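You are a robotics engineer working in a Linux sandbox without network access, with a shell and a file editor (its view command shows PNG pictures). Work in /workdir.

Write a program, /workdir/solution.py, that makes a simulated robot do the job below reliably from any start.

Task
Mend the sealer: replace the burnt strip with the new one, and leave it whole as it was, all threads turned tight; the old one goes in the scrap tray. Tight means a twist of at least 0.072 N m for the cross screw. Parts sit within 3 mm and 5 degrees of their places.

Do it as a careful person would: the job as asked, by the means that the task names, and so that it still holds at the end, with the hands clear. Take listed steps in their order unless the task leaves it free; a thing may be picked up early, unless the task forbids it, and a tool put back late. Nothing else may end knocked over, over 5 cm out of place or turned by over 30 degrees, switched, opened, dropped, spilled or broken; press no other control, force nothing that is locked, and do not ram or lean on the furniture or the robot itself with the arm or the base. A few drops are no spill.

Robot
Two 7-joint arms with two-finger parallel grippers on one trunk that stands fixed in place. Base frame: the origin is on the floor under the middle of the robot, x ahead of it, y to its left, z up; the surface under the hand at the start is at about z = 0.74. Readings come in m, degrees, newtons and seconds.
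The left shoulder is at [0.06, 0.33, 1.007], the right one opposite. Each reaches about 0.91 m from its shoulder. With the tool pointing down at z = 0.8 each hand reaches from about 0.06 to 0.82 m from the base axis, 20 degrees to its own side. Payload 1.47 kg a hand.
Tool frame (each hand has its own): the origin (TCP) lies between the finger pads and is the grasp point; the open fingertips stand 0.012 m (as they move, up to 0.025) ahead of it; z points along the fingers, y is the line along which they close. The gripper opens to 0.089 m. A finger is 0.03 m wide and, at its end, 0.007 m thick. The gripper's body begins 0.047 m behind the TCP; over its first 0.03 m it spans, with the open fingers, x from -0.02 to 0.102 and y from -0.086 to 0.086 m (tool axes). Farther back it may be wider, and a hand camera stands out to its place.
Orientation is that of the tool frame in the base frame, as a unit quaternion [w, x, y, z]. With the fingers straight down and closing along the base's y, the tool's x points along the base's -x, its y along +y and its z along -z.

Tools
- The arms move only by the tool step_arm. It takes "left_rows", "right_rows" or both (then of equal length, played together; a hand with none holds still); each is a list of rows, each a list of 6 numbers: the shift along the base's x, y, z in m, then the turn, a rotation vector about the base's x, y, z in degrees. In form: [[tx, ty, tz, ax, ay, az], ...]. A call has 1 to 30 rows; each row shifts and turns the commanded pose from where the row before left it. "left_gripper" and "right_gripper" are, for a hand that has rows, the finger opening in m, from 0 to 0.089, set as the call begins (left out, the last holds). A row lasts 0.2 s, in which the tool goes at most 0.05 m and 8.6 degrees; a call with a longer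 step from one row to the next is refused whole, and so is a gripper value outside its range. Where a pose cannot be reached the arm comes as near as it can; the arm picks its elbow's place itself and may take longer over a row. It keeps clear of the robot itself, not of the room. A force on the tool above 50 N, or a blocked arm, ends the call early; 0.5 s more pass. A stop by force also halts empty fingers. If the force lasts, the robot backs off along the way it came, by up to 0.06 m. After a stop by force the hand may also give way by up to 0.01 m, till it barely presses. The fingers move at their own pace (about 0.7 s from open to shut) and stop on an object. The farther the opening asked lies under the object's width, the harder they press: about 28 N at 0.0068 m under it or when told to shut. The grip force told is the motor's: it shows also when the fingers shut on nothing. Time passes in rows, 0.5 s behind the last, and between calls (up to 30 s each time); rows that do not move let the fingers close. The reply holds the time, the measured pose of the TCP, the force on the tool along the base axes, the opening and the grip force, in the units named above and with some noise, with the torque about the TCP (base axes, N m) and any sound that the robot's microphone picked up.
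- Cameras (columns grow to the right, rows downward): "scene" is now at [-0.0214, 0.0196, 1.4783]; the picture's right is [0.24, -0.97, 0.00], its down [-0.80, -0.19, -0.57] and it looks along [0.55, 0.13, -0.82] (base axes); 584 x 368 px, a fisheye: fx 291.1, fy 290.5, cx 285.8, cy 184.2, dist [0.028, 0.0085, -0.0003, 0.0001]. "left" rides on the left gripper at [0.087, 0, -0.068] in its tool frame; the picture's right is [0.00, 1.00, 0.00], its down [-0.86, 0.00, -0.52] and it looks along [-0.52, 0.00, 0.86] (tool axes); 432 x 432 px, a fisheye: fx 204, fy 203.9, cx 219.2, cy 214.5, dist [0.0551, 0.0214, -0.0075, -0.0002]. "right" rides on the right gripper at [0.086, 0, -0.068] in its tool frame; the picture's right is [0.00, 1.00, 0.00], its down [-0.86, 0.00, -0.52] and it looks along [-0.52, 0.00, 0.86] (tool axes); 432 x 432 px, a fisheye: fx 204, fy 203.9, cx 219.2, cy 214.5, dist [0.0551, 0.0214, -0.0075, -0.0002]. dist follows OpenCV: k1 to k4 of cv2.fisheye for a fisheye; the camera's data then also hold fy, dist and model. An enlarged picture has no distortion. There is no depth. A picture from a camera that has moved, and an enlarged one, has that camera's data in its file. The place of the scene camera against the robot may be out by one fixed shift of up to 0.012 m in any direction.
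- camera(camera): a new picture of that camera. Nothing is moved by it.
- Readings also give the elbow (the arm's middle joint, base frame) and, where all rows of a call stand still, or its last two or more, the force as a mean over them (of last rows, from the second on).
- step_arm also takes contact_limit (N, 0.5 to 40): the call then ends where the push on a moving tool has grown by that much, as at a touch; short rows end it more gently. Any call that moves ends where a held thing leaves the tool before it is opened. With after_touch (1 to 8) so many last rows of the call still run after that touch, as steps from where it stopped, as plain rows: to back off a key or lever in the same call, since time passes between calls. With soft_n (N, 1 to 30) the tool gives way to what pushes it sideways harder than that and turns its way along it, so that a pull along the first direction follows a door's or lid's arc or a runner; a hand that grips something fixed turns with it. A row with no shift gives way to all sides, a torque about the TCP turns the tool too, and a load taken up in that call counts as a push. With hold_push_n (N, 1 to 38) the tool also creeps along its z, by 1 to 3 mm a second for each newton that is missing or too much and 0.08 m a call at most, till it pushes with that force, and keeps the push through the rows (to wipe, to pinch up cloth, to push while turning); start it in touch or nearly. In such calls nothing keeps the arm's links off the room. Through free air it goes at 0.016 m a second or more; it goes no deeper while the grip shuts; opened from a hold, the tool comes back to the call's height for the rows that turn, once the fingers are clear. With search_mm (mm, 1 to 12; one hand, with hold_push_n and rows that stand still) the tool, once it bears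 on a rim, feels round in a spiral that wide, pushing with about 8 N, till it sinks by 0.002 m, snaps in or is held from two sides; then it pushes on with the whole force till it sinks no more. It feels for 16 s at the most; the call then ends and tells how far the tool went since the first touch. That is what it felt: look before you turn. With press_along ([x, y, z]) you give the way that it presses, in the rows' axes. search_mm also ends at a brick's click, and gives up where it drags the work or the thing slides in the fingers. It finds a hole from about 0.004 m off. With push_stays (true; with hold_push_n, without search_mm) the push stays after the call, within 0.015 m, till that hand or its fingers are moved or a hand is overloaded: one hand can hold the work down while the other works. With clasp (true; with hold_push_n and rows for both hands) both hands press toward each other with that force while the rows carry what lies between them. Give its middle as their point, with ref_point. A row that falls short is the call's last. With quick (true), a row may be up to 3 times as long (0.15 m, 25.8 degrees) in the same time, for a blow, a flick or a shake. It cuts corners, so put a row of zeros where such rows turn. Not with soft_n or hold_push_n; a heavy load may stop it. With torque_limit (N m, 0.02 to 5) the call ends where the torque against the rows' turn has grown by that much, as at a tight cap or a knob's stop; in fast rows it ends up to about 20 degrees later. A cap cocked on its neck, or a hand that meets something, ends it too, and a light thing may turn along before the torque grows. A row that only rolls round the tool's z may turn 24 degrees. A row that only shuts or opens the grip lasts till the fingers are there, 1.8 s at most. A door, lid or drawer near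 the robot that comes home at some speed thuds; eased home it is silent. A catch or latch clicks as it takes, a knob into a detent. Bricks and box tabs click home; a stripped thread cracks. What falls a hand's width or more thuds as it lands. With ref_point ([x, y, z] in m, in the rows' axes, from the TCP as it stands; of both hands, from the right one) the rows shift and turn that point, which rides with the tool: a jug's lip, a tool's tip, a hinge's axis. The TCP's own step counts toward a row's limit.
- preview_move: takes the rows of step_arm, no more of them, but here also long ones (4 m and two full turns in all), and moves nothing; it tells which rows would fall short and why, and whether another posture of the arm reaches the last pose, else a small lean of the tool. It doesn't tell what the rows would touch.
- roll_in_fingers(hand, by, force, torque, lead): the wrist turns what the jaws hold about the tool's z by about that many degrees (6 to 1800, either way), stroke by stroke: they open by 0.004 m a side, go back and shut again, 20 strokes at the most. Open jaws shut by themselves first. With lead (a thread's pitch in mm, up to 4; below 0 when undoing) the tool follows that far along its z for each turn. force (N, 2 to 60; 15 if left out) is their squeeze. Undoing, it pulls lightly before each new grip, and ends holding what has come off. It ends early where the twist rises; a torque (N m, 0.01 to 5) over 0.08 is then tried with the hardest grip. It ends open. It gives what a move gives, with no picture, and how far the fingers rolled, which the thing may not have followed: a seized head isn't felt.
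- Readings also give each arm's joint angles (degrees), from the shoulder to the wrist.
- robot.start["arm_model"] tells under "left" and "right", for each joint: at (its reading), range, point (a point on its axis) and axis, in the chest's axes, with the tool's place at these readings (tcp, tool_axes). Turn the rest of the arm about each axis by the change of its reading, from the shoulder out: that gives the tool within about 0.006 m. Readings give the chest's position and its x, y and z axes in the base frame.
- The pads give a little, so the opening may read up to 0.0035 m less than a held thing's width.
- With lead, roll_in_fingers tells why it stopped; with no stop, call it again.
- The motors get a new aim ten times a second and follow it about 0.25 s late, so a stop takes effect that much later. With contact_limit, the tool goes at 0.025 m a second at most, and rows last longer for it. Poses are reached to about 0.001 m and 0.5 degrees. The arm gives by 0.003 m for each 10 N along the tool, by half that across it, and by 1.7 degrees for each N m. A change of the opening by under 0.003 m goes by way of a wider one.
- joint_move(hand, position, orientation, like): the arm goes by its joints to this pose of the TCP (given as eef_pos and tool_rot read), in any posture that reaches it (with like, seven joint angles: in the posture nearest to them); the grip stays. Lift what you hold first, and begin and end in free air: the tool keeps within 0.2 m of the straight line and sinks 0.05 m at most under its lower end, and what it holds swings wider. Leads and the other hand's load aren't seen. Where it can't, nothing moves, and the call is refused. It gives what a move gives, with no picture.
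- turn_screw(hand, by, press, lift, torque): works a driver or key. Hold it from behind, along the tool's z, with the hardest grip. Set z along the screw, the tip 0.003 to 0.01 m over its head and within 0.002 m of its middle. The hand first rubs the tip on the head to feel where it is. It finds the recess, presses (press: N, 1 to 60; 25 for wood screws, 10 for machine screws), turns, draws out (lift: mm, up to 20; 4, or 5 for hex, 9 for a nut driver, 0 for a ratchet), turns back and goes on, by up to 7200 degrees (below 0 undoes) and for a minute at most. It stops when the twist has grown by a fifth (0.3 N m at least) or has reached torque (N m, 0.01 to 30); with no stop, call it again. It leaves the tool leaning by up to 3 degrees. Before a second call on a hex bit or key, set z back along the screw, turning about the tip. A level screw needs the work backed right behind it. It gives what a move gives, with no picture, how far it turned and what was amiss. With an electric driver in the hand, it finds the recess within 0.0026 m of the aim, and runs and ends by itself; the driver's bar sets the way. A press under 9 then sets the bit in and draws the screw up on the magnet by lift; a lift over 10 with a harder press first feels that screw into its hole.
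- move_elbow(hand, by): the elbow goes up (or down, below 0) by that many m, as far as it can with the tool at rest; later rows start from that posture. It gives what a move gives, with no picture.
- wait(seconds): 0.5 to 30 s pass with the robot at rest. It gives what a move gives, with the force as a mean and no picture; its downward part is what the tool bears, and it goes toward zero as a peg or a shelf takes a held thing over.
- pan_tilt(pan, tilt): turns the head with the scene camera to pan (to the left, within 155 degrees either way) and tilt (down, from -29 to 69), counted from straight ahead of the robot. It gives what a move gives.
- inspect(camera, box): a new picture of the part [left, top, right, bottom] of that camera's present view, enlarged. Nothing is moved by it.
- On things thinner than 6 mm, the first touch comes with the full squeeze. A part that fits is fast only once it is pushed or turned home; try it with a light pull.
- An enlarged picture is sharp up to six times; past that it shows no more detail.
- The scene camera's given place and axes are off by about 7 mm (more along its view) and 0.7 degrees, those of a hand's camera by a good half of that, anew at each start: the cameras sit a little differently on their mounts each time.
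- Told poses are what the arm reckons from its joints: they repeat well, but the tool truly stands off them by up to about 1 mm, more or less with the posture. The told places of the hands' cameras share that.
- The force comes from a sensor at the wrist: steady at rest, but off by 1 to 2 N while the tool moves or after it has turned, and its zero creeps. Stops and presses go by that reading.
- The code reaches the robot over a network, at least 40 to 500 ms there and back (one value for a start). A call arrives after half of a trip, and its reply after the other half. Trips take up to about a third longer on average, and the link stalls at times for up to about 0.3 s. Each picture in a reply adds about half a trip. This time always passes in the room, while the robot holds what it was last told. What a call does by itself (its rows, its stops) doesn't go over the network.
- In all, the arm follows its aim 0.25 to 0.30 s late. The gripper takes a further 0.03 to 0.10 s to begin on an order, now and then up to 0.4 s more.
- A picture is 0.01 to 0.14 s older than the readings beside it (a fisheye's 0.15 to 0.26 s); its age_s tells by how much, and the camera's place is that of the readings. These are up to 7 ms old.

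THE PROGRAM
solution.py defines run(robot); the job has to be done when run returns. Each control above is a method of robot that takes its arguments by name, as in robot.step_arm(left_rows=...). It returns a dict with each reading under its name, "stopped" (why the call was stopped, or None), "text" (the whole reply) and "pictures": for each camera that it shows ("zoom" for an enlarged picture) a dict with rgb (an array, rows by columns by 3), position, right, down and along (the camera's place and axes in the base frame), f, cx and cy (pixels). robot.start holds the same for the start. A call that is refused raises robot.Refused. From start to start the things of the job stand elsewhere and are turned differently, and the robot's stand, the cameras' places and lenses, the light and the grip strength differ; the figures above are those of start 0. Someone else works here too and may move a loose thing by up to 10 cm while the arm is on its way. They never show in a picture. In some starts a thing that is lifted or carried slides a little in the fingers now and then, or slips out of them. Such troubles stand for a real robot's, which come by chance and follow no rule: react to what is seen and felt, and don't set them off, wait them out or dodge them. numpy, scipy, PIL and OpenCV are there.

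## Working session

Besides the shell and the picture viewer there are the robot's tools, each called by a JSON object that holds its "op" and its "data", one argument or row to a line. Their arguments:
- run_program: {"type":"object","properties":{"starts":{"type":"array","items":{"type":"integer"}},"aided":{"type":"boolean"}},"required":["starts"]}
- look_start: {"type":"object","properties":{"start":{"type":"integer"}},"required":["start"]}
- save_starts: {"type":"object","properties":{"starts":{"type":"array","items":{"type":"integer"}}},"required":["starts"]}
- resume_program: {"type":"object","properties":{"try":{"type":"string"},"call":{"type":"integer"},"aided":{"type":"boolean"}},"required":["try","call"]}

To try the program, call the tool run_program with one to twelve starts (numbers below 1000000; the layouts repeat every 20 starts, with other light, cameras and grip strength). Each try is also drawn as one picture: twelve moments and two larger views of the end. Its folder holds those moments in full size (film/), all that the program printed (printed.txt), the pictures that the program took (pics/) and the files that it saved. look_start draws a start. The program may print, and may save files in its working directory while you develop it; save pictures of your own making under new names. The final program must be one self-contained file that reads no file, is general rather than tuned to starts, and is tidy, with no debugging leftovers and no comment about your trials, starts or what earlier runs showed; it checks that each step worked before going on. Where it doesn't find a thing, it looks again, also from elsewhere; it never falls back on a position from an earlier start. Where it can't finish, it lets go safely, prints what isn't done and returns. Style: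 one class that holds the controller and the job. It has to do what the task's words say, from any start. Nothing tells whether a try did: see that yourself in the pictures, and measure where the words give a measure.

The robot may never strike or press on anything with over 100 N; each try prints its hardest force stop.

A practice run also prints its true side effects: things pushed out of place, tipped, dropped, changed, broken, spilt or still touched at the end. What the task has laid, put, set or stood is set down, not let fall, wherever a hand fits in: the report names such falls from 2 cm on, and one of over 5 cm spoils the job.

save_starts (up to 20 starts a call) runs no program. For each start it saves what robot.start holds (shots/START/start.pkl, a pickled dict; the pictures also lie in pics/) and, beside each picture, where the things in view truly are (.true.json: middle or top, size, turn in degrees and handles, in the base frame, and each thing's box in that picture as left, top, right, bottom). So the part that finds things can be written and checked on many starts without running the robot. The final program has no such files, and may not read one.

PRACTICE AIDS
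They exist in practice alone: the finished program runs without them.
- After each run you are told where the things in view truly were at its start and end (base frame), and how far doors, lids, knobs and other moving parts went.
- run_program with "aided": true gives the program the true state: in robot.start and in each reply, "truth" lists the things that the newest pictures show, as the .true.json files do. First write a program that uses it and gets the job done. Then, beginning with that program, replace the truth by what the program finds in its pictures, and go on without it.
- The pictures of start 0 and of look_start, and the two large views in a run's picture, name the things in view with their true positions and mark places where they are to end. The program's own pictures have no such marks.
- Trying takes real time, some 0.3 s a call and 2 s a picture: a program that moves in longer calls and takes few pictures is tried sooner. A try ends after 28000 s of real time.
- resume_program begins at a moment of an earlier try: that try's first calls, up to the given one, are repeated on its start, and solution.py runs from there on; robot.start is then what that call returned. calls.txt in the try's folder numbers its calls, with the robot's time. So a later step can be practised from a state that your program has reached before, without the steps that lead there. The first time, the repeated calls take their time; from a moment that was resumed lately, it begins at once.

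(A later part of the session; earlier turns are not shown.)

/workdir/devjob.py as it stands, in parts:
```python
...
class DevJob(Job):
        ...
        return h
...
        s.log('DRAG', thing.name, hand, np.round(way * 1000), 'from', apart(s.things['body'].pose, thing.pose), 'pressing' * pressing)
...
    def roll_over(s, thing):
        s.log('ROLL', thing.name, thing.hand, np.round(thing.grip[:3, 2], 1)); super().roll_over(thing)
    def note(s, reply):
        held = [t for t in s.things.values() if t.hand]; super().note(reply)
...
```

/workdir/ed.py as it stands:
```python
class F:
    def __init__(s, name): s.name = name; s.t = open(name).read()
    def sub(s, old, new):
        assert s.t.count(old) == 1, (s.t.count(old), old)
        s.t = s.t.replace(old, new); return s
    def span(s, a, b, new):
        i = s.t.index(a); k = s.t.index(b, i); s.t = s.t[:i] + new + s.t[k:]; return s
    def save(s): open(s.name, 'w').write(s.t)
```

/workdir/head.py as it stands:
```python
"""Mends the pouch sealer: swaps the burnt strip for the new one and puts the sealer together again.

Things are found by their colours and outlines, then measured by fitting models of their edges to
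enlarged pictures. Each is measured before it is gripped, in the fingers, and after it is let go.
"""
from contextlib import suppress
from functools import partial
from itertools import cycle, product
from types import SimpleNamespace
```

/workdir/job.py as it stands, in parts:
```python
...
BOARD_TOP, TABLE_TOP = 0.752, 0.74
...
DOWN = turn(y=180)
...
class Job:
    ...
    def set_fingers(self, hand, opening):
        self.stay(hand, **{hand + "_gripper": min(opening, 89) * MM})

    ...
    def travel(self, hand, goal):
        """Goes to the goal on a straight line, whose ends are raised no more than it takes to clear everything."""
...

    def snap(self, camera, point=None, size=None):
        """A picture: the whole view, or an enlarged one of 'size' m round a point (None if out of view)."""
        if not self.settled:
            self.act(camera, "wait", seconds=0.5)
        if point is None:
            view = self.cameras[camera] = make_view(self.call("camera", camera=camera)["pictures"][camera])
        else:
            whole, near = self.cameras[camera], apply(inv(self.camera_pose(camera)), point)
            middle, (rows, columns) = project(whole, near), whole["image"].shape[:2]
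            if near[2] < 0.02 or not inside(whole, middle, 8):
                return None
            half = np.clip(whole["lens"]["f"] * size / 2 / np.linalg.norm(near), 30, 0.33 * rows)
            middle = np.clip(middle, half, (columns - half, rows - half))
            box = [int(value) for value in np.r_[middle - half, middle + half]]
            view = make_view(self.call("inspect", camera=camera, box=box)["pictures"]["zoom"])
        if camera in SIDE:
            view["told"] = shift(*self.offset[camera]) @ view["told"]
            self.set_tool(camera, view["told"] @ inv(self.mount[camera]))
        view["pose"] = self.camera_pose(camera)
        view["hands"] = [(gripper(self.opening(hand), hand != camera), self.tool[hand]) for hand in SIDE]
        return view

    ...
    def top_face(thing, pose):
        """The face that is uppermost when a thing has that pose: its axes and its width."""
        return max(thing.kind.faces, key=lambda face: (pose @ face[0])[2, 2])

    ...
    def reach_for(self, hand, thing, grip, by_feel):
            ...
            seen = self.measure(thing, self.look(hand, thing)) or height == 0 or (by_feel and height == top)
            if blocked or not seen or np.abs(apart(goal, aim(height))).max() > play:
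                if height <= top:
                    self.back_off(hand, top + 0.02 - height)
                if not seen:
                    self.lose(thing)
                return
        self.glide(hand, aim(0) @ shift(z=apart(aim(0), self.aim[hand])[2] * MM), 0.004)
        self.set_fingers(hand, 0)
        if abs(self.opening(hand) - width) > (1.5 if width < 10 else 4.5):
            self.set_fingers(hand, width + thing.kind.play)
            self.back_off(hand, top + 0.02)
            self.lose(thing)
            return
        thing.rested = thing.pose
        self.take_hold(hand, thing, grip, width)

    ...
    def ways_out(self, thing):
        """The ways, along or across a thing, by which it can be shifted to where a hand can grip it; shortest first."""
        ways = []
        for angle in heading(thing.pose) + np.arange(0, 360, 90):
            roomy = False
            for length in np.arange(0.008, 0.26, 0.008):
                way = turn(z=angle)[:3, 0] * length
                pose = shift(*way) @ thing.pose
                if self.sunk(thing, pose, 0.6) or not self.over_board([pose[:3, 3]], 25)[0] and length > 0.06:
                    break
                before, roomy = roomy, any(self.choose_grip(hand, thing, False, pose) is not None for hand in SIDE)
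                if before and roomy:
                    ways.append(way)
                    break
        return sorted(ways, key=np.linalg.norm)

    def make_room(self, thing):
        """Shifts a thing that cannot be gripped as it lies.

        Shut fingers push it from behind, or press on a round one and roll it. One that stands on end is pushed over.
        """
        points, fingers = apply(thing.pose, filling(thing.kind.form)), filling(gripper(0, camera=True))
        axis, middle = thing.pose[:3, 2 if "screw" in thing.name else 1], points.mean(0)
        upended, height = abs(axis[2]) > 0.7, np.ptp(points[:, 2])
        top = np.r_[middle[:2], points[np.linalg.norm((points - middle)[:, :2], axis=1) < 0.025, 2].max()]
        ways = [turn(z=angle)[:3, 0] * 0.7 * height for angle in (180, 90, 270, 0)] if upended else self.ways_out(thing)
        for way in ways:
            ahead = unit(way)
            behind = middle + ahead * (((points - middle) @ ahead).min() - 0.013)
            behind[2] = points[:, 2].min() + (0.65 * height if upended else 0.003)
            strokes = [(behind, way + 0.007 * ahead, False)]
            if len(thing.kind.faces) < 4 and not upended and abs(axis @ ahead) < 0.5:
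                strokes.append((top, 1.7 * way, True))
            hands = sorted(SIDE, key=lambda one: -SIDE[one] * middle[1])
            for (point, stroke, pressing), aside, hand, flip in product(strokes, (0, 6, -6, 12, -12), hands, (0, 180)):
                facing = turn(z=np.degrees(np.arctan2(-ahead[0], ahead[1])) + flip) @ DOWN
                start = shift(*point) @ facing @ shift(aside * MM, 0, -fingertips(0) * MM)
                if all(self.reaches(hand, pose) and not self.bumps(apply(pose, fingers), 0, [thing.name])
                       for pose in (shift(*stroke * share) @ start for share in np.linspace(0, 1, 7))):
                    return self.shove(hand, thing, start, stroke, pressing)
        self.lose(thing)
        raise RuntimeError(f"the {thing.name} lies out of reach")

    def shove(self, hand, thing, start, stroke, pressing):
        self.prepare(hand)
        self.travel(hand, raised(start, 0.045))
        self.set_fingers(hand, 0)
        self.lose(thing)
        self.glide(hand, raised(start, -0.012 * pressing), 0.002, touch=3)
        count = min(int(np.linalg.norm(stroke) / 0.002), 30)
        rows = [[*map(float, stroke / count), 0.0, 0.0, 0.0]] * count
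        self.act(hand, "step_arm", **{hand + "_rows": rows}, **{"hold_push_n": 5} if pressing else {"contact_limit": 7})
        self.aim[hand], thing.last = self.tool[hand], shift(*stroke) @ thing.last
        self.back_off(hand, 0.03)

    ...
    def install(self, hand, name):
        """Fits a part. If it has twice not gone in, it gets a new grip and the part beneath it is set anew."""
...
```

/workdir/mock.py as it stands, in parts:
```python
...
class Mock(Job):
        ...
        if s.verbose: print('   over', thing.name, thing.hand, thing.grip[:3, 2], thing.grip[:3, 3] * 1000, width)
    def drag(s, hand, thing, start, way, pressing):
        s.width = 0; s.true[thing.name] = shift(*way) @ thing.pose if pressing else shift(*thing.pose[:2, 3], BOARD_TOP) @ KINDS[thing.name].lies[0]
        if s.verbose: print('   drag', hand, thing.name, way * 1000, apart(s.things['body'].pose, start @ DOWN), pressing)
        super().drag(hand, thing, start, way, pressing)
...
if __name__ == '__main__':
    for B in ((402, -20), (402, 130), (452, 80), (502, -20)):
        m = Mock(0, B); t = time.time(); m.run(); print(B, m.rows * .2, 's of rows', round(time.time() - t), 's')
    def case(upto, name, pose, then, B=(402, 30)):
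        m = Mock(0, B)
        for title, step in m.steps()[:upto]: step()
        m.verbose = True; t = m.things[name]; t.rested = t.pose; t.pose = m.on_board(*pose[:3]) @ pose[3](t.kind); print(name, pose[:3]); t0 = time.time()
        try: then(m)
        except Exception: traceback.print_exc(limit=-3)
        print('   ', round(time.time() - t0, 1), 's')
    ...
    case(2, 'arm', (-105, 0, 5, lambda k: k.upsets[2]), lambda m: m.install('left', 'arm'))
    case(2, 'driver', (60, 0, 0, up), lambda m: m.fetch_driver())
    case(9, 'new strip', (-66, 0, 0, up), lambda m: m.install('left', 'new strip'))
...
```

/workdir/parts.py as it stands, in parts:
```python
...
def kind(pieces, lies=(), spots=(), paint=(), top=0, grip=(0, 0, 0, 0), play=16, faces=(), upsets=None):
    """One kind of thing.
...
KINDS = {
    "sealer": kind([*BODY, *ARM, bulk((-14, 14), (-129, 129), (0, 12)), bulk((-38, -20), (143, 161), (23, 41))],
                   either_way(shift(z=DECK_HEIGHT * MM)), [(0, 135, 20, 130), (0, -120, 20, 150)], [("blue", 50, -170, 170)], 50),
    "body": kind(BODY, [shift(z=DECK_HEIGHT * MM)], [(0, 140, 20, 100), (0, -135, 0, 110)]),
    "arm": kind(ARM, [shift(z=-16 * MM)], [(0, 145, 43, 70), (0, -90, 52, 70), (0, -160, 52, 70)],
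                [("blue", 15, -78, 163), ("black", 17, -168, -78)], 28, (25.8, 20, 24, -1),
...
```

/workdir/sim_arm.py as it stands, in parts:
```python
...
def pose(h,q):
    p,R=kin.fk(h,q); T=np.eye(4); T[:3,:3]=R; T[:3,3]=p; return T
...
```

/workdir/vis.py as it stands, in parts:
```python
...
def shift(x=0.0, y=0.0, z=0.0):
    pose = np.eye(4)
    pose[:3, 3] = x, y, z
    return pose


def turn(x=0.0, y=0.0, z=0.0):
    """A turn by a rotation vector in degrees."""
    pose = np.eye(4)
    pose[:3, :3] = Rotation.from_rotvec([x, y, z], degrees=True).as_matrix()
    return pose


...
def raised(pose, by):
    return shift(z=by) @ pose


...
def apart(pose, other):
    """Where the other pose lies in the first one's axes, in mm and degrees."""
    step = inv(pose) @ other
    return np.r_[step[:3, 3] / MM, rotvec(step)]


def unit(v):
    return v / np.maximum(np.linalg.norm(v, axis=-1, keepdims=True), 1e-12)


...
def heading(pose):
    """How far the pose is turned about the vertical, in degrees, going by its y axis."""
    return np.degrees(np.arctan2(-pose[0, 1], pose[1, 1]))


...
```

```bash
cd /workdir && python3 - <<'EOF'
from ed import F
j=F('job.py')
j.sub('''        self.travel(hand, raised(start, 0.045))
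        self.set_fingers(hand, 0)
''','''        self.set_fingers(hand, 0)
        self.travel(hand, raised(start, 0.04))
''').save()
m=F('mock.py')
m.span('    def drag(','    def snap(','''    def shove(s, hand, thing, start, way, pressing):
        up = abs(thing.pose[2, 2 if 'screw' in thing.name else 1]) > .7
        s.width = 0; s.true[thing.name] = shift(*thing.pose[:2, 3] + way[:2], BOARD_TOP) @ KINDS[thing.name].lies[0] if up else shift(*(way / 1.7 if pressing else way - .007 * unit(way))) @ thing.pose
        if s.verbose: print('   shove', hand, thing.name, way * 1000, apart(s.things['body'].pose, start @ DOWN), pressing)
        super().shove(hand, thing, start, way, pressing)
''')
m.sub("    case(2, 'driver', (60","    case(2, 'arm', (-105, 0, 5, lambda k: k.upsets[1]), lambda m: m.install('left', 'arm'))\n    case(2, 'pin', (-82, 152, 5, lambda k: k.upsets[0]), lambda m: m.install('left', 'pin'))\n    case(2, 'pin', (-53, 100, 0, up), lambda m: m.install('left', 'pin'))\n    case(9, 'new strip', (-51, 112, 0, up), lambda m: m.install('left', 'new strip'))\n    case(2, 'driver', (60")
m.sub("for B in ((402, -20), (402, 130), (452, 80), (502, -20)):","for B in ((402, -20), (502, -20)):")
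m.save()
EOF
timeout 550 python3 mock.py 2>&1 | cut -c1-170
```

```text
Traceback (most recent call last):
  File "SOL", line 1327, in lift
  File "SOL", line 1220, in pick
  File "SOL", line 1311, in make_room
RuntimeError: the arm lies out of reach
Traceback (most recent call last):
  File "SOL", line 1327, in lift
  File "SOL", line 1220, in pick
  File "SOL", line 1311, in make_room
RuntimeError: the left screw lies out of reach
The sealer is mended.
(402, -20) 487.6 s of rows 6 s
The sealer is mended.
(502, -20) 488.6 s of rows 6 s
arm (-74, 0, 0)
   shove left arm [  -0. -111.    0.] [-74.  177.4 -34.5  -0.   -0.   -0. ] False
   reach left arm [ -74. -104.  -78.    0.    0.    0.] 25.8
   released left arm [-105.  -10.  -78.    0.    0.    0.]
   reach left arm [-105.  -10.  -78.    0.    0.    0.] 25.8
   released left arm [0. 0. 0. 0. 0. 0.]
    1.9 s
arm (-105, 0, 5)
   shove left arm [  13.2 -150.4    0. ] [-106.1  178.   -34.5    0.    -0.     5. ] False
   reach left arm [-111.2 -145.1  -71.4   -1.6   36.     4.8] 25.8
   released left arm [0. 0. 0. 0. 0. 0.]
    1.1 s
arm (-105, 0, 5)
   reach left arm [-136.4   -2.7  -52.9   -3.5   79.9    4.2] 27
   over arm right [-0. -0. -1.] [-0. 28. 49.] 25.8
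   released right arm [-105.  -10.  -78.    0.    0.    0.]
   reach left arm [-105.  -10.  -78.    0.    0.    0.] 25.8
   released left arm [0. 0. 0. 0. 0. 0.]
    1.0 s
arm (-105, 0, 5)
    0.2 s
pin (-82, 152, 5)
   shove left pin [ 0.  50.6  0. ] [-81.3 120.7   2.9  -0.   -0.   -0. ] False
   reach left pin [-81.3 194.  -53.    0.    0.    0. ] 18
   released left pin [-20.5 152.   32.    0.    0.  -90. ]
    0.5 s
pin (-53, 100, 0)
   shove left pin [  0. 119.   0.] [-59.   69.7 -34.6  -0.   -0.   -0. ] False
   reach left pin [-53. 212. -53.   0.   0.   0.] 18
   released left pin [-20. 275. -53.   0.   0. -90.]
   reach left pin [-20. 275. -53.   0.   0. -90.] 18
   released left pin [-20.5 152.   32.    0.    0.  -90. ]
    1.2 s
new strip (-51, 112, 0)
   shove left new strip [ 0. 39.  0.] [-57.   -0.9 -34.6  -0.   -0.   -0. ] False
   reach left new strip [-51. 144. -62.   0.   0.   0.] 16
   released left new strip [-155.    0.  -62.    0.    0.    0.]
   reach left new strip [-155.    0.  -62.    0.    0.    0.] 16
   released left new strip [0. 0. 0. 0. 0. 0.]
    2.6 s
driver (60, 0, 0)
   shove left driver [54.4  0.   0. ] [ 60.   10.1  -5.5  -0.   -0.  -90. ] True
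   reach right driver [ 92.    0.  -46.8  -3.8   0.    0. ] 27
   over driver left [-0.  1.  0.] [-0.  -3.5  0. ] 27
    1.8 s
new strip (-66, 0, 0)
   shove left new strip [  0. 127.   0.] [ -66.  -112.9  -34.6   -0.    -0.    -0. ] False
   reach left new strip [-66. 120. -62.   0.   0.   0.] 16
   released left new strip [-155.    0.  -62.    0.    0.    0.]
   reach left new strip [-155.    0.  -62.    0.    0.    0.] 16
   released left new strip [0. 0. 0. 0. 0. 0.]
    2.0 s
cover (57, 0, 0)
   shove left cover [  0. 143.   0.] [  57.  -141.8  -34.6    0.    -0.   180. ] False
   reach right cover [  57.  136.  -50.   -0. -180.   -0.] 28
   over cover left [-1. -0. -0.] [13.5 14.   6. ] 12
   over cover right [ 0. -0. -1.] [  0.  -34.   27.4] 28
   released right cover [ 160. -180.  -62.    0.    0.    0.]
   reach right cover [ 160. -180.  -62.    0.    0.    0.] 28
   released right cover [0. 0. 0. 0. 0. 0.]
    4.2 s
left screw (-70, -200, 100)
   reach right left screw [ -70.  -200.   -57.5  -57.4  -68.5   81.6] 9
   released right left screw [100.  -80.  -57.5 -80.    0.    0. ]
   reach right left screw [100.  -80.  -57.5 -80.    0.    0. ] 9
   released right left screw [ -61. -260.  -46.    0.    0.    0.]
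    1.0 s
left screw (-52, 100, 200)
    0.1 s
left screw (-70, -200, 0)
   shove right left screw [-18.2   0.    0. ] [ -52.5 -200.   -27.2    0.    -0.    90. ] False
   shove right left screw [ -0. -23.   0.] [ -76.2 -182.4  -34.6    0.    -0.   180. ] False
   reach right left screw [ -88.2 -216.   -57.5  -80.     0.     0. ] 9
   released right left screw [ -61. -260.  -46.    0.    0.    0.]
    0.6 s
cover (92, 0, 0)
   reach right cover [ 92.   0. -62.   0.   0.   0.] 28
Trying to x: the cover stopped 5.0 mm short of its place.
Trying to x: the cover stopped 5.0 mm short of its place.
   released right cover [ 140. -180.  -62.    0.    0.    0.]
   reach right new strip [0. 0. 0. 0. 0. 0.] 16
   released right new strip [0. 0. 0. 0. 0. 0.]
   reach right cover [ 140. -180.  -62.    0.    0.    0.] 28
   released right cover [0. 0. 0. 0. 0. 0.]
None
    0.7 s
```

```bash
cd /workdir && python3 - <<'EOF'
from ed import F
j=F('job.py')
j.sub('''        """The ways, along or across a thing, by which it can be shifted to where a hand can grip it; shortest first."""
        ways = []
        for angle in heading(thing.pose) + np.arange(0, 360, 90):''','''        """The ways by which a thing can be shifted to where a hand can grip it, shortest first.

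        A long thing can only be pushed along or across itself.
        """
        ways = []
        for angle in heading(thing.pose) + np.arange(0, 360, 90) if thing.kind.length > 70 else range(0, 360, 45):''')
j.sub('''        Shut fingers push it from behind, or press on a round one and roll it. One that stands on end is pushed over.
''','''        Shut fingers push it from behind, or press on a round one and roll it.
        One that stands on end is pushed over, and a bar that leans to its side is pushed upright.
''')
j.sub('''        upended, height = abs(axis[2]) > 0.7, np.ptp(points[:, 2])
''','''        up, height = (thing.pose @ self.top_face(thing, thing.pose)[0])[:3, 2], np.ptp(points[:, 2])
        bar, upended = len(thing.kind.faces) == 4, abs(axis[2]) > 0.7
        leaning = bar and abs(np.cross(axis, up)[2]) > 0.4
''')
j.sub('''        ways = [turn(z=angle)[:3, 0] * 0.7 * height for angle in (180, 90, 270, 0)] if upended else self.ways_out(thing)
''','''        ways = ([turn(z=angle)[:3, 0] * 0.7 * height for angle in (180, 90, 270, 0)] if upended else
                [-0.8 * height * up * (1, 1, 0)] if leaning else self.ways_out(thing))
''')
j.sub('(0.65 * height if upended else 0.003)','(0.65 * height if upended or leaning else 0.003)')
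j.sub('if len(thing.kind.faces) < 4 and not upended and abs(axis @ ahead) < 0.5:','if not bar and not upended and abs(axis @ ahead) < 0.5:')
j.save()
m=F('mock.py')
m.sub("up = abs(thing.pose[2, 2 if 'screw' in thing.name else 1]) > .7","up = abs(thing.pose[2, 2 if 'screw' in thing.name else 1]) > .7 or thing.name == 'arm' and .5 < thing.pose[2, 2] < .9")
m.sub("for B in ((402, -20), (502, -20)):","for B in ():")
m.save()
EOF
timeout 550 python3 mock.py 2>&1 | cut -c1-170 | grep -v released | head -60
```

```text
arm (-74, 0, 0)
   shove left arm [  -0. -111.    0.] [-74.  177.4 -34.5  -0.   -0.   -0. ] False
   reach left arm [ -74. -104.  -78.    0.    0.    0.] 25.8
   reach left arm [-105.  -10.  -78.    0.    0.    0.] 25.8
    1.9 s
arm (-105, 0, 5)
   shove left arm [-28.3  -2.5  -0. ] [-63.5 -14.6  -7.9   0.   -0.   95. ] False
   reach left arm [-152.    -4.1  -78.     0.     0.     0. ] 25.8
    0.2 s
arm (-105, 0, 5)
   reach left arm [-136.4   -2.7  -52.9   -3.5   79.9    4.2] 27
   over arm right [-0. -0. -1.] [-0. 28. 49.] 25.8
   reach left arm [-105.  -10.  -78.    0.    0.    0.] 25.8
    1.0 s
arm (-105, 0, 5)
   shove left arm [28.3  2.5 -0. ] [-143.3  -21.5   -7.9   -0.    -0.   -85. ] False
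   shove left arm [  -0. -135.    0.] [-58.  181.5 -34.5  -0.   -0.   -0. ] False
   reach left arm [ -58.  -123.9  -78.     0.     0.     0. ] 25.8
    2.6 s
pin (-82, 152, 5)
   shove left pin [ 0.  50.6  0. ] [-81.3 120.7   2.9  -0.   -0.   -0. ] False
   reach left pin [-81.3 194.  -53.    0.    0.    0. ] 18
    0.5 s
pin (-53, 100, 0)
   shove left pin [  0. 119.   0.] [-59.   69.7 -34.6  -0.   -0.   -0. ] False
   reach left pin [-53. 212. -53.   0.   0.   0.] 18
   reach left pin [-20. 275. -53.   0.   0. -90.] 18
    1.3 s
new strip (-51, 112, 0)
   shove left new strip [ 0. 39.  0.] [-57.   -0.9 -34.6  -0.   -0.   -0. ] False
   reach left new strip [-51. 144. -62.   0.   0.   0.] 16
   reach left new strip [-155.    0.  -62.    0.    0.    0.] 16
    2.5 s
driver (60, 0, 0)
   shove left driver [54.4  0.   0. ] [ 60.   10.1  -5.5  -0.   -0.  -90. ] True
   reach right driver [ 92.    0.  -46.8  -3.8   0.    0. ] 27
   over driver left [-0.  1.  0.] [-0.  -3.5  0. ] 27
    1.4 s
new strip (-66, 0, 0)
   shove left new strip [  0. 127.   0.] [ -66.  -112.9  -34.6   -0.    -0.    -0. ] False
   reach left new strip [-66. 120. -62.   0.   0.   0.] 16
   reach left new strip [-155.    0.  -62.    0.    0.    0.] 16
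    2.0 s
cover (57, 0, 0)
   shove left cover [  0. 143.   0.] [  57.  -141.8  -34.6    0.    -0.   180. ] False
   reach right cover [  57.  136.  -50.   -0. -180.   -0.] 28
   over cover left [-1. -0. -0.] [13.5 14.   6. ] 12
   over cover right [ 0. -0. -1.] [  0.  -34.   27.4] 28
   reach right cover [ 160. -180.  -62.    0.    0.    0.] 28
    4.0 s
left screw (-70, -200, 100)
   reach right left screw [ -70.  -200.   -57.5  -57.4  -68.5   81.6] 9
   reach right left screw [100.  -80.  -57.5 -80.    0.    0. ] 9
    1.0 s
left screw (-52, 100, 200)
   shove left left screw [  0. 111.   0.] [-58.8  81.5 -34.6  -0.   -0.   -0. ] False
   reach right left screw [ -52.   204.   -57.5  -18.5  105.2 -125.4] 9
   reach right left screw [100.  -80.  -57.5 -80.    0.    0. ] 9
   reach right left screw [ -61. -260.  -46.    0.    0.    0.] 9
    2.8 s
```

```bash
cd /workdir && ls -la && cat build.sh && cat plan_b.py && wc -l head.py vis.py parts.py job.py devjob.py
```

```text
total 692
drwxr-xr-x   7 agent agent  4096 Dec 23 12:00 .
drwxr-xr-x  22 root  root   4096 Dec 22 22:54 ..
-rw-r--r--   1 agent agent  2381 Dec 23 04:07 audit.py
-rwxr-xr-x   1 agent agent   407 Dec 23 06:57 build.sh
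-rw-r--r--   1 agent agent  3181 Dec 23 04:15 caltest.py
-rwxr-xr-x   1 agent agent   592 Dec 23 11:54 cp.py
-rw-r--r--   1 agent agent  7457 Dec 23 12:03 devjob.py
-rw-r--r--   1 agent agent  4218 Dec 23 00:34 devlib.py
-rw-r--r--   1 agent agent  4637 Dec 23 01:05 dims.py
-rw-r--r--   1 agent agent  1957 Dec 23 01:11 dv.py
-rw-r--r--   1 agent agent   366 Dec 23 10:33 ed.py
-rw-r--r--   1 agent agent  2219 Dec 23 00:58 fit1.pkl
-rw-r--r--   1 agent agent  1691 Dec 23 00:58 fit1.py
-rw-r--r--   1 agent agent  2899 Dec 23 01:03 fit2.pkl
-rw-r--r--   1 agent agent  2513 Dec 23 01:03 fit2.py
-rw-r--r--   1 agent agent  1904 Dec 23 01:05 fit3.py
-rw-r--r--   1 agent agent  3269 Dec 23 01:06 fit4.py
-rwxr-xr-x   1 agent agent   485 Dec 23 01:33 fm.py
-rw-r--r--   1 agent agent   436 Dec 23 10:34 head.py
-rwxr-xr-x   1 agent agent  1047 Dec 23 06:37 hs.py
-rwxr-xr-x   1 agent agent  1084 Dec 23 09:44 ins.py
-rw-r--r--   1 agent agent 58704 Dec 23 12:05 job.py
-rw-r--r--   1 agent agent 37685 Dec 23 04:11 job_v1.py
-rw-r--r--   1 agent agent 37685 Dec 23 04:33 job_v2.py
-rw-r--r--   1 agent agent 43940 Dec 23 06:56 job_v3.py
-rw-r--r--   1 agent agent 47444 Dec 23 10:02 job_v4.py
-rw-r--r--   1 agent agent 56671 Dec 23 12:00 job_v5.py
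-rwxr-xr-x   1 agent agent   660 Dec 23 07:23 js.py
-rw-r--r--   1 agent agent  1722 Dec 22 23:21 kin.py
-rwxr-xr-x   1 agent agent   563 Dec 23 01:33 lg.py
-rw-r--r--   1 agent agent  6152 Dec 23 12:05 mock.py
-rw-r--r--   1 agent agent   804 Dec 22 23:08 mont.py
-rw-r--r--   1 agent agent  9320 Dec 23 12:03 parts.py
-rw-r--r--   1 agent agent  7332 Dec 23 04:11 parts_v1.py
-rw-r--r--   1 agent agent  7743 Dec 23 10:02 parts_v4.py
-rw-r--r--   1 agent agent  9164 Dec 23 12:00 parts_v5.py
drwxr-xr-x   2 agent agent  4096 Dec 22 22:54 pics
-rw-r--r--   1 agent agent   283 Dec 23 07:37 plan_a.py
-rw-r--r--   1 agent agent  4383 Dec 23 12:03 plan_b.py
-rwxr-xr-x   1 agent agent   106 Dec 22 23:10 run.sh
drwxr-xr-x 112 agent agent  4096 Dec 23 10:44 runs
-rw-r--r--   1 agent agent   408 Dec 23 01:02 sh.py
drwxr-xr-x  22 agent agent  4096 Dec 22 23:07 shots
-rw-r--r--   1 agent agent  1468 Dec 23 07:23 sim_arm.py
-rw-r--r--   1 agent agent 98995 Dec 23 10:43 solution.py
-rwxr-xr-x   1 agent agent   829 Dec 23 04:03 sp.py
-rwxr-xr-x   1 agent agent  2109 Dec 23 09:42 spells.py
drwxr-xr-x   3 agent agent  4096 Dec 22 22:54 start0
-rw-r--r--   1 agent agent  3918 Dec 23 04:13 t0.py
-rw-r--r--   1 agent agent  1694 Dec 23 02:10 t_cal.py
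-rw-r--r--   1 agent agent  1296 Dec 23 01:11 t_search.py
-rwxr-xr-x   1 agent agent  1964 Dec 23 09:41 tipres.py
drwxr-xr-x   2 agent agent  4096 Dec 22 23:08 v
-rw-r--r--   1 agent agent 20981 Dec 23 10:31 vis.py
-rw-r--r--   1 agent agent 20459 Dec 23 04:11 vis_v1.py
-rw-r--r--   1 agent agent 20923 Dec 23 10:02 vis_v4.py
#!/bin/bash
# ./build.sh            -> final program ; ./build.sh "RESUME=None; LAST=4" [plan.py] -> with dev hooks
cd /workdir
if [ -z "$1" ]; then cat head.py vis.py parts.py job.py > solution.py
else (cat head.py vis.py parts.py job.py; echo; echo "RESUME=None; SYNC=False; CAP=4500; LAST=None; SAVE_BELOW=0.72; LETGO=False; TRIES=3; $1"; cat devjob.py $2) > solution.py; fi
python3 -c "import solution"

import random, zlib
PATH = {'pin': .16, 'arm': .12, 'driver': .45, 'new strip': .33, 'burnt strip': .36, 'cover': .25, 'left screw': .36, 'right screw': .2}
def SETUP(j):
    j.rng = random.Random(zlib.crc32(np.asarray(j.robot.start['pictures']['scene']['rgb']).tobytes())); j.budget = None; j.inducing = 0
_act, _attempt = DevJob.act, DevJob.attempt
def act(s, side, control, **k):
    t, rows = s.held(side) if side in SIDE else None, k.get(side + '_rows')
    if s.budget and t and t.name == s.budget[0] and control == 'step_arm' and side + '_gripper' not in k and rows:
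        step = np.hypot(*rows[0][:2]) + 0.1 * abs(rows[0][2])
        if step * len(rows) > s.budget[1]:
            n = int(s.budget[1] / step); rest = (s.budget[1] / step - n); s.budget = None
            s.call(control, **{**k, side + '_rows': rows[:n] + [[v * rest for v in rows[0]]]})
            w = s.opening(side); s.inducing = 1
            s.robot.step_arm(**{side + '_rows': [rows[0]], side + '_gripper': (w + 14) * MM}); s.robot.wait(seconds=0.5)
            s.robot.step_arm(**{side + '_rows': [[0, 0, 0.004, 0, 0, 0]]}); s.robot.step_arm(**{side + '_rows': [[0, 0, -0.004, 0, 0, 0]]})
            try: _act(s, side, 'step_arm', **{side + '_rows': [[0.] * 6], side + '_gripper': 0.})
            finally: s.inducing = 0
            s.log('REGRIPPED'); s.aim[side] = s.tool[side]; raise RuntimeError('hook regripped')
        s.budget[1] -= step * len(rows)
    return _act(s, side, control, **k)
DevJob.act = act
def attempt(s, title, step):
    r = _attempt(s, title, step); s.budget = None
    if r and title.startswith('T '):
        s.log('FAILED', title, r)
        for n in KINDS:
            if n in PATH and 'screw' not in n: s.truth(n)
        _attempt(s, 'free', lambda: (s.recover(), s.free_hands())); return None
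    return r
DevJob.attempt = attempt
def dropping(s, name, step, chance=1.0, path=None):
    armed = [s.rng.random() < chance]
    def go():
        if armed[0]: armed[0] = False; s.budget = [name, s.rng.uniform(0.003, path or PATH[name])]
        step()
    return go
def once(first, then):
    todo = [first]
    def go():
        if todo: todo.pop()()
        then()
    return go
def PLAN(s, L):
    S = dict(L); T = s.things
    def drag_test(name):
        t = T[name]; s.search(t); s.free_hands(); before = t.pose
        ways = s.ways_out; s.ways_out = lambda thing: [np.array([-0.03 if name == 'arm' else 0.03, 0, 0])]
        try: s.make_room(t)
        finally: del s.ways_out
        s.search(t); s.log('DRAGGED', name, np.round((t.pose - before)[:3, 3] * 1000), round(heading(t.pose) - heading(before)))
    def upset(name, passes):
        t = T[name]; s.lift('left', t, False)
        s.roll_over(t)
        if passes == 2:
            real = Job.top_face
            def bottom(thing, pose):
                a, w = real(thing, pose); return a, w
            faces = t.kind.faces; giver = t.hand
            import builtins; g = globals(); g['max'] = lambda *a, **k: builtins.min(*a, **k) if len(a) == 1 and isinstance(a[0], list) and len(a[0]) == 2 and isinstance(a[0][0], tuple) and len(a[0][0]) == 3 else builtins.max(*a, **k)
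            try: s.roll_over(t)
            finally: del g['max']
        k = int(np.argmax([-(inv(a) @ t.grip)[2, 2] for a, _ in t.kind.faces])); s.log('UPSET', name, k)
        s.set_down(t.hand, t, s.on_board(*PARKING[name]) @ t.kind.upsets[k - 1]); s.lose(t); t.rested = shift(z=1)
    def strip_trip():
        t = T['new strip']; s.lift('left', t); s.travel('left', raised(T['body'].pose, 0.057) @ t.grip); s.park('left', 'new strip', 'left')
    def driver_trip():
        s.fetch_driver(); s.sight_screw(T['right screw']); s.put_driver_back()
    if MODE == 'smoke':
        a, b = s.rng.choice(['arm', 'new strip']), s.rng.choice(['arm', 'pin', 'driver']); n = s.rng.choice((1, 2))
        return [L[0], ('T pin', dropping(s, 'pin', L[1][1], 0.7)), L[2], L[3],
                ('T drag', lambda: drag_test(b)),
                ('T upset', once(lambda: upset(a, n), lambda: s.park('left', a, 'left'))),
                ('T strip', dropping(s, 'new strip', strip_trip, 1.0 * (a == 'arm'))),
                ('T driver', dropping(s, 'driver', driver_trip, 1.0, 1.3)),
                ('T arm', dropping(s, 'arm', S['set the arm in its fork'], 1.0, 0.13)), ('T pin in', S['push the hinge pin in']), L[-1]]
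    return L
   10 head.py
  439 vis.py
  149 parts.py
 1094 job.py
  107 devjob.py
 1799 total
```

```bash
cd /workdir && cat devjob.py && cat head.py
```

```text
# ================================================================ DEV HOOKS
import pickle, time, os, traceback
np.set_printoptions(precision=2, suppress=True, linewidth=200)
def overlay(view, form, seen, covers):
    im = np.ascontiguousarray(view['image'][:, :, ::-1]).astype(np.uint8)
    pts, px, n, sc, sl = expected_edges(view, form, seen, covers)
    if len(pts):
        off, cl = find_edges(view, px, n, np.maximum(np.maximum(0.4, 3 * sl) * sc, 1.9))
        for u, o, c, s in zip(px, off, cl, sc * sl):
            cv2.circle(im, tuple(int(round(v * 4)) for v in u), 4, (0, 255, 0) if c > .3 and abs(o) < 2 * np.hypot(.4, s) else (255, 0, 255), -1, cv2.LINE_AA, 2)
    return cv2.resize(im, (400, 400)), len(pts)
LASTMARK = [0]; _adjust = adjust
def adjust(*a, **k):
    r = _adjust(*a, **k); LASTMARK[0] = r[1]; return r
class DevJob(Job):
    def __init__(s, robot):
        s.f = open('log.txt', 'w', buffering=1); print(os.getcwd(), file=s.f); s.n = 0; s.t0 = time.time(); s.first = 0; s.nfit = 0
        os.makedirs('fits', exist_ok=True)
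        if RESUME:
            s.robot = robot; d = pickle.load(open(RESUME, 'rb')); s.__dict__.update(d); s.pans = cycle((0, 14, -14))
            for t in s.things.values(): t.kind = KINDS[t.name]
            for t in s.things.values(): t.doubt = STEADY if t.name == 'body' else AT_REST
            s.note(robot.start)
            if SYNC: s.call('wait', seconds=0.5); s.aim = dict(s.tool)
        else: super().__init__(robot)
    def log(s, *a): print(f"{s.n:4d} {s.reading.get('time_s', 0):6.0f}", *a, file=s.f)
    def call(s, control, **k):
        s.n += 1
        if time.time() - s.t0 > CAP: raise TimeoutError
        r = super().call(control, **k)
        if control not in ('camera', 'inspect') and (control != 'wait' or r.get('sound')):
            h = s.lasthand = k.get('hand') or ('left' if 'left_rows' in k else 'right' if 'right_rows' in k else getattr(s, 'lasthand', 'left')); T = s.tool[h]
            extra = ' | '.join(l for l in r['text'].split('\n') if l and not l.startswith(('time_s', 'left_', 'right_', 'left joints', 'right joints', 'chest', 'head pan')))
            extra = extra.replace("the commanded pose now lies on the row's line, as far along as the tool got", '').replace('the force on the tool changed by as much as was asked', 'TOUCH')
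            s.log('  ', control[:5], h[0], len(k.get(h + '_rows', ())), np.round(T[:3, 3] * 1000, 1), np.round(rotvec(T @ DOWN), 1), 'F', r[h + '_ft_force'], 'w', round(s.opening(h), 1), [round(q) for q in r[h + '_joint angles']] if control != 'step_arm' or len(k[h + '_rows']) > 14 else '', extra[:400])
            if control == 'turn_screw': s.log('  turn', {a: b for a, b in r.items() if not a.startswith(('left', 'right', 'chest', 'head', 'text', 'pictures', 'truth'))})
        return r
    def match(s, thing, views, doubt, span):
        pose, mark = super().match(thing, views, doubt, span); s.nfit += 1
        b = s.things['body'].pose
        s.log(f'fit{s.nfit}', thing.name, 'H' if thing.hand else '', f'{mark:.2f}', 'moved', apart(thing.pose, pose), 'at', apart(b, pose) if b is not None and thing.name != 'body' else apart(np.eye(4), pose))
        if (mark < SAVE_BELOW) and views:
            ims = [overlay(v, thing.kind.form, inv(v['pose']) @ pose, s.covers(v, thing)) for v in views]
            ims = [i for i, n in ims if n > 2][-5:] or [ims[0][0]]
            cv2.imwrite(f'fits/{s.nfit}.jpg', np.hstack(ims))
        pickle.dump(dict(name=thing.name, pose=thing.pose, result=pose, mark=mark, doubt=doubt, span=span, hand=thing.hand, tool=dict(s.tool), views=[{k: x for k, x in v.items() if k != 'image'} for v in views], things={n: t.pose for n, t in s.things.items() if t.pose is not None and t is not thing}), open(f'fits/{s.nfit}.pkl', 'wb'))
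        return pose, mark
    def truth(s, name):
        t = s.reading.get('truth') or []
        t = t.get('things', []) if isinstance(t, dict) else t
        key = {'cover': 'strip cover', 'arm': 'sealer arm', 'driver': 'screwdriver', 'body': 'sealer body', 'tray': 'scrap tray'}.get(name, name.split()[-1] if 'screw' in name else name)
        b = s.things['body'].pose
        for x in t:
            if key in x['name'] and (key != 'screw' or 'driver' not in x['name']) and 'centre' in x:
                s.log('  truth', x['name'], np.round((np.array(x['centre']) - b[:3, 3]) * 1000), 'yaw', x.get('yaw'), 'tilt', x.get('tilt'), 'z', np.round((np.array(x.get('foot_top_z', [0, 0])) - b[2, 3]) * 1000))
    def spot(s, thing, hand, point):
        r = super().spot(thing, hand, point)
        s.log('SPOT', thing.name, hand, r and apart(s.things['body'].pose, thing.pose), 'askew' * (thing.doubt is ASKEW)); s.truth(thing.name)
        return r
    def release(s, hand, thing, pose):
        try: super().release(hand, thing, pose)
        finally: s.log('RELEASED', thing.name, None if thing.pose is None else apart(pose, thing.pose)); s.truth(thing.name)
    def calibrate(s, hand):
        try: super().calibrate(hand)
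        finally: s.log('CAL', hand, f'{LASTMARK[0]:.2f}', s.correction.get(hand), apart(np.eye(4), s.things['body'].pose))
    def steps(s):
        L = PLAN(s, super().steps()); s.titles = [t for t, _ in L]
        return L[s.first:LAST]
    def attempt(s, title, step):
        if title in getattr(s, 'titles', ()):
            k = s.titles.index(title); s.log('STEP', k, title, f'real {time.time() - s.t0:.0f}')
            d = {a: b for a, b in s.__dict__.items() if a not in ('robot', 'f', 't0', 'pans')}; d['first'] = k
            d['things'] = {n: SimpleNamespace(**{**t.__dict__, 'kind': None}) for n, t in s.things.items()}
            if not os.path.exists(f'state{k}.pkl'): pickle.dump(d, open(f'state{k}.pkl', 'wb'))
        def logged():
            try: step()
            except (RuntimeError, s.robot.Refused) as e: s.log('TROUBLE', e); raise
        return super().attempt(title, logged)
    def sight_driver(s):
        ok = super().sight_driver(); g = inv(s.things['driver'].grip)
        s.log('DRIVER', ok, 'tip', np.round((g @ BIT)[:3, 3] * 1000, 1), 'lean', np.round(np.degrees(g[:2, 1]), 1), 'w', round(s.opening('left'), 1)); s.truth('driver')
        return ok
    def sight_screw(s, screw):
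        h = super().sight_screw(screw); s.log('HEIGHT', screw.name, round(h * 1000, 1), 'threaded', s.threaded.get(screw.name)); s.truth(screw.name)
        return h
    def shove(s, hand, thing, start, way, pressing):
        s.log('DRAG', thing.name, hand, np.round(way * 1000), 'from', apart(s.things['body'].pose, thing.pose), 'pressing' * pressing)
        super().shove(hand, thing, start, way, pressing)
    def roll_over(s, thing):
        s.log('ROLL', thing.name, thing.hand, np.round(thing.grip[:3, 2], 1)); super().roll_over(thing)
    def note(s, reply):
        held = [t for t in s.things.values() if t.hand]; super().note(reply)
        for t in held:
            if not t.hand: s.log('SLIP', t.name, 'induced' if getattr(s, 'inducing', 0) else 'real', apart(s.things['body'].pose, t.last))
    def let_go(s):
        if LETGO: super().let_go()
def run(robot):
    j = DevJob(robot); SETUP(j)
    try: j.run()
    except TimeoutError: j.log('CAPPED'); return
    except Exception: j.log(traceback.format_exc()); raise
    if LAST and LAST < len(j.titles): j.attempt(j.titles[LAST], lambda: None)
    j.log('END', f'real {time.time() - j.t0:.0f}')
def PLAN(s, L): return L
def SETUP(j): pass
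"""Mends the pouch sealer: swaps the burnt strip for the new one and puts the sealer together again.

Things are found by their colours and outlines, then measured by fitting models of their edges to
enlarged pictures. Each is measured before it is gripped, in the fingers, and after it is let go.
"""
from contextlib import suppress
from functools import partial
from itertools import cycle, product
from types import SimpleNamespace
```

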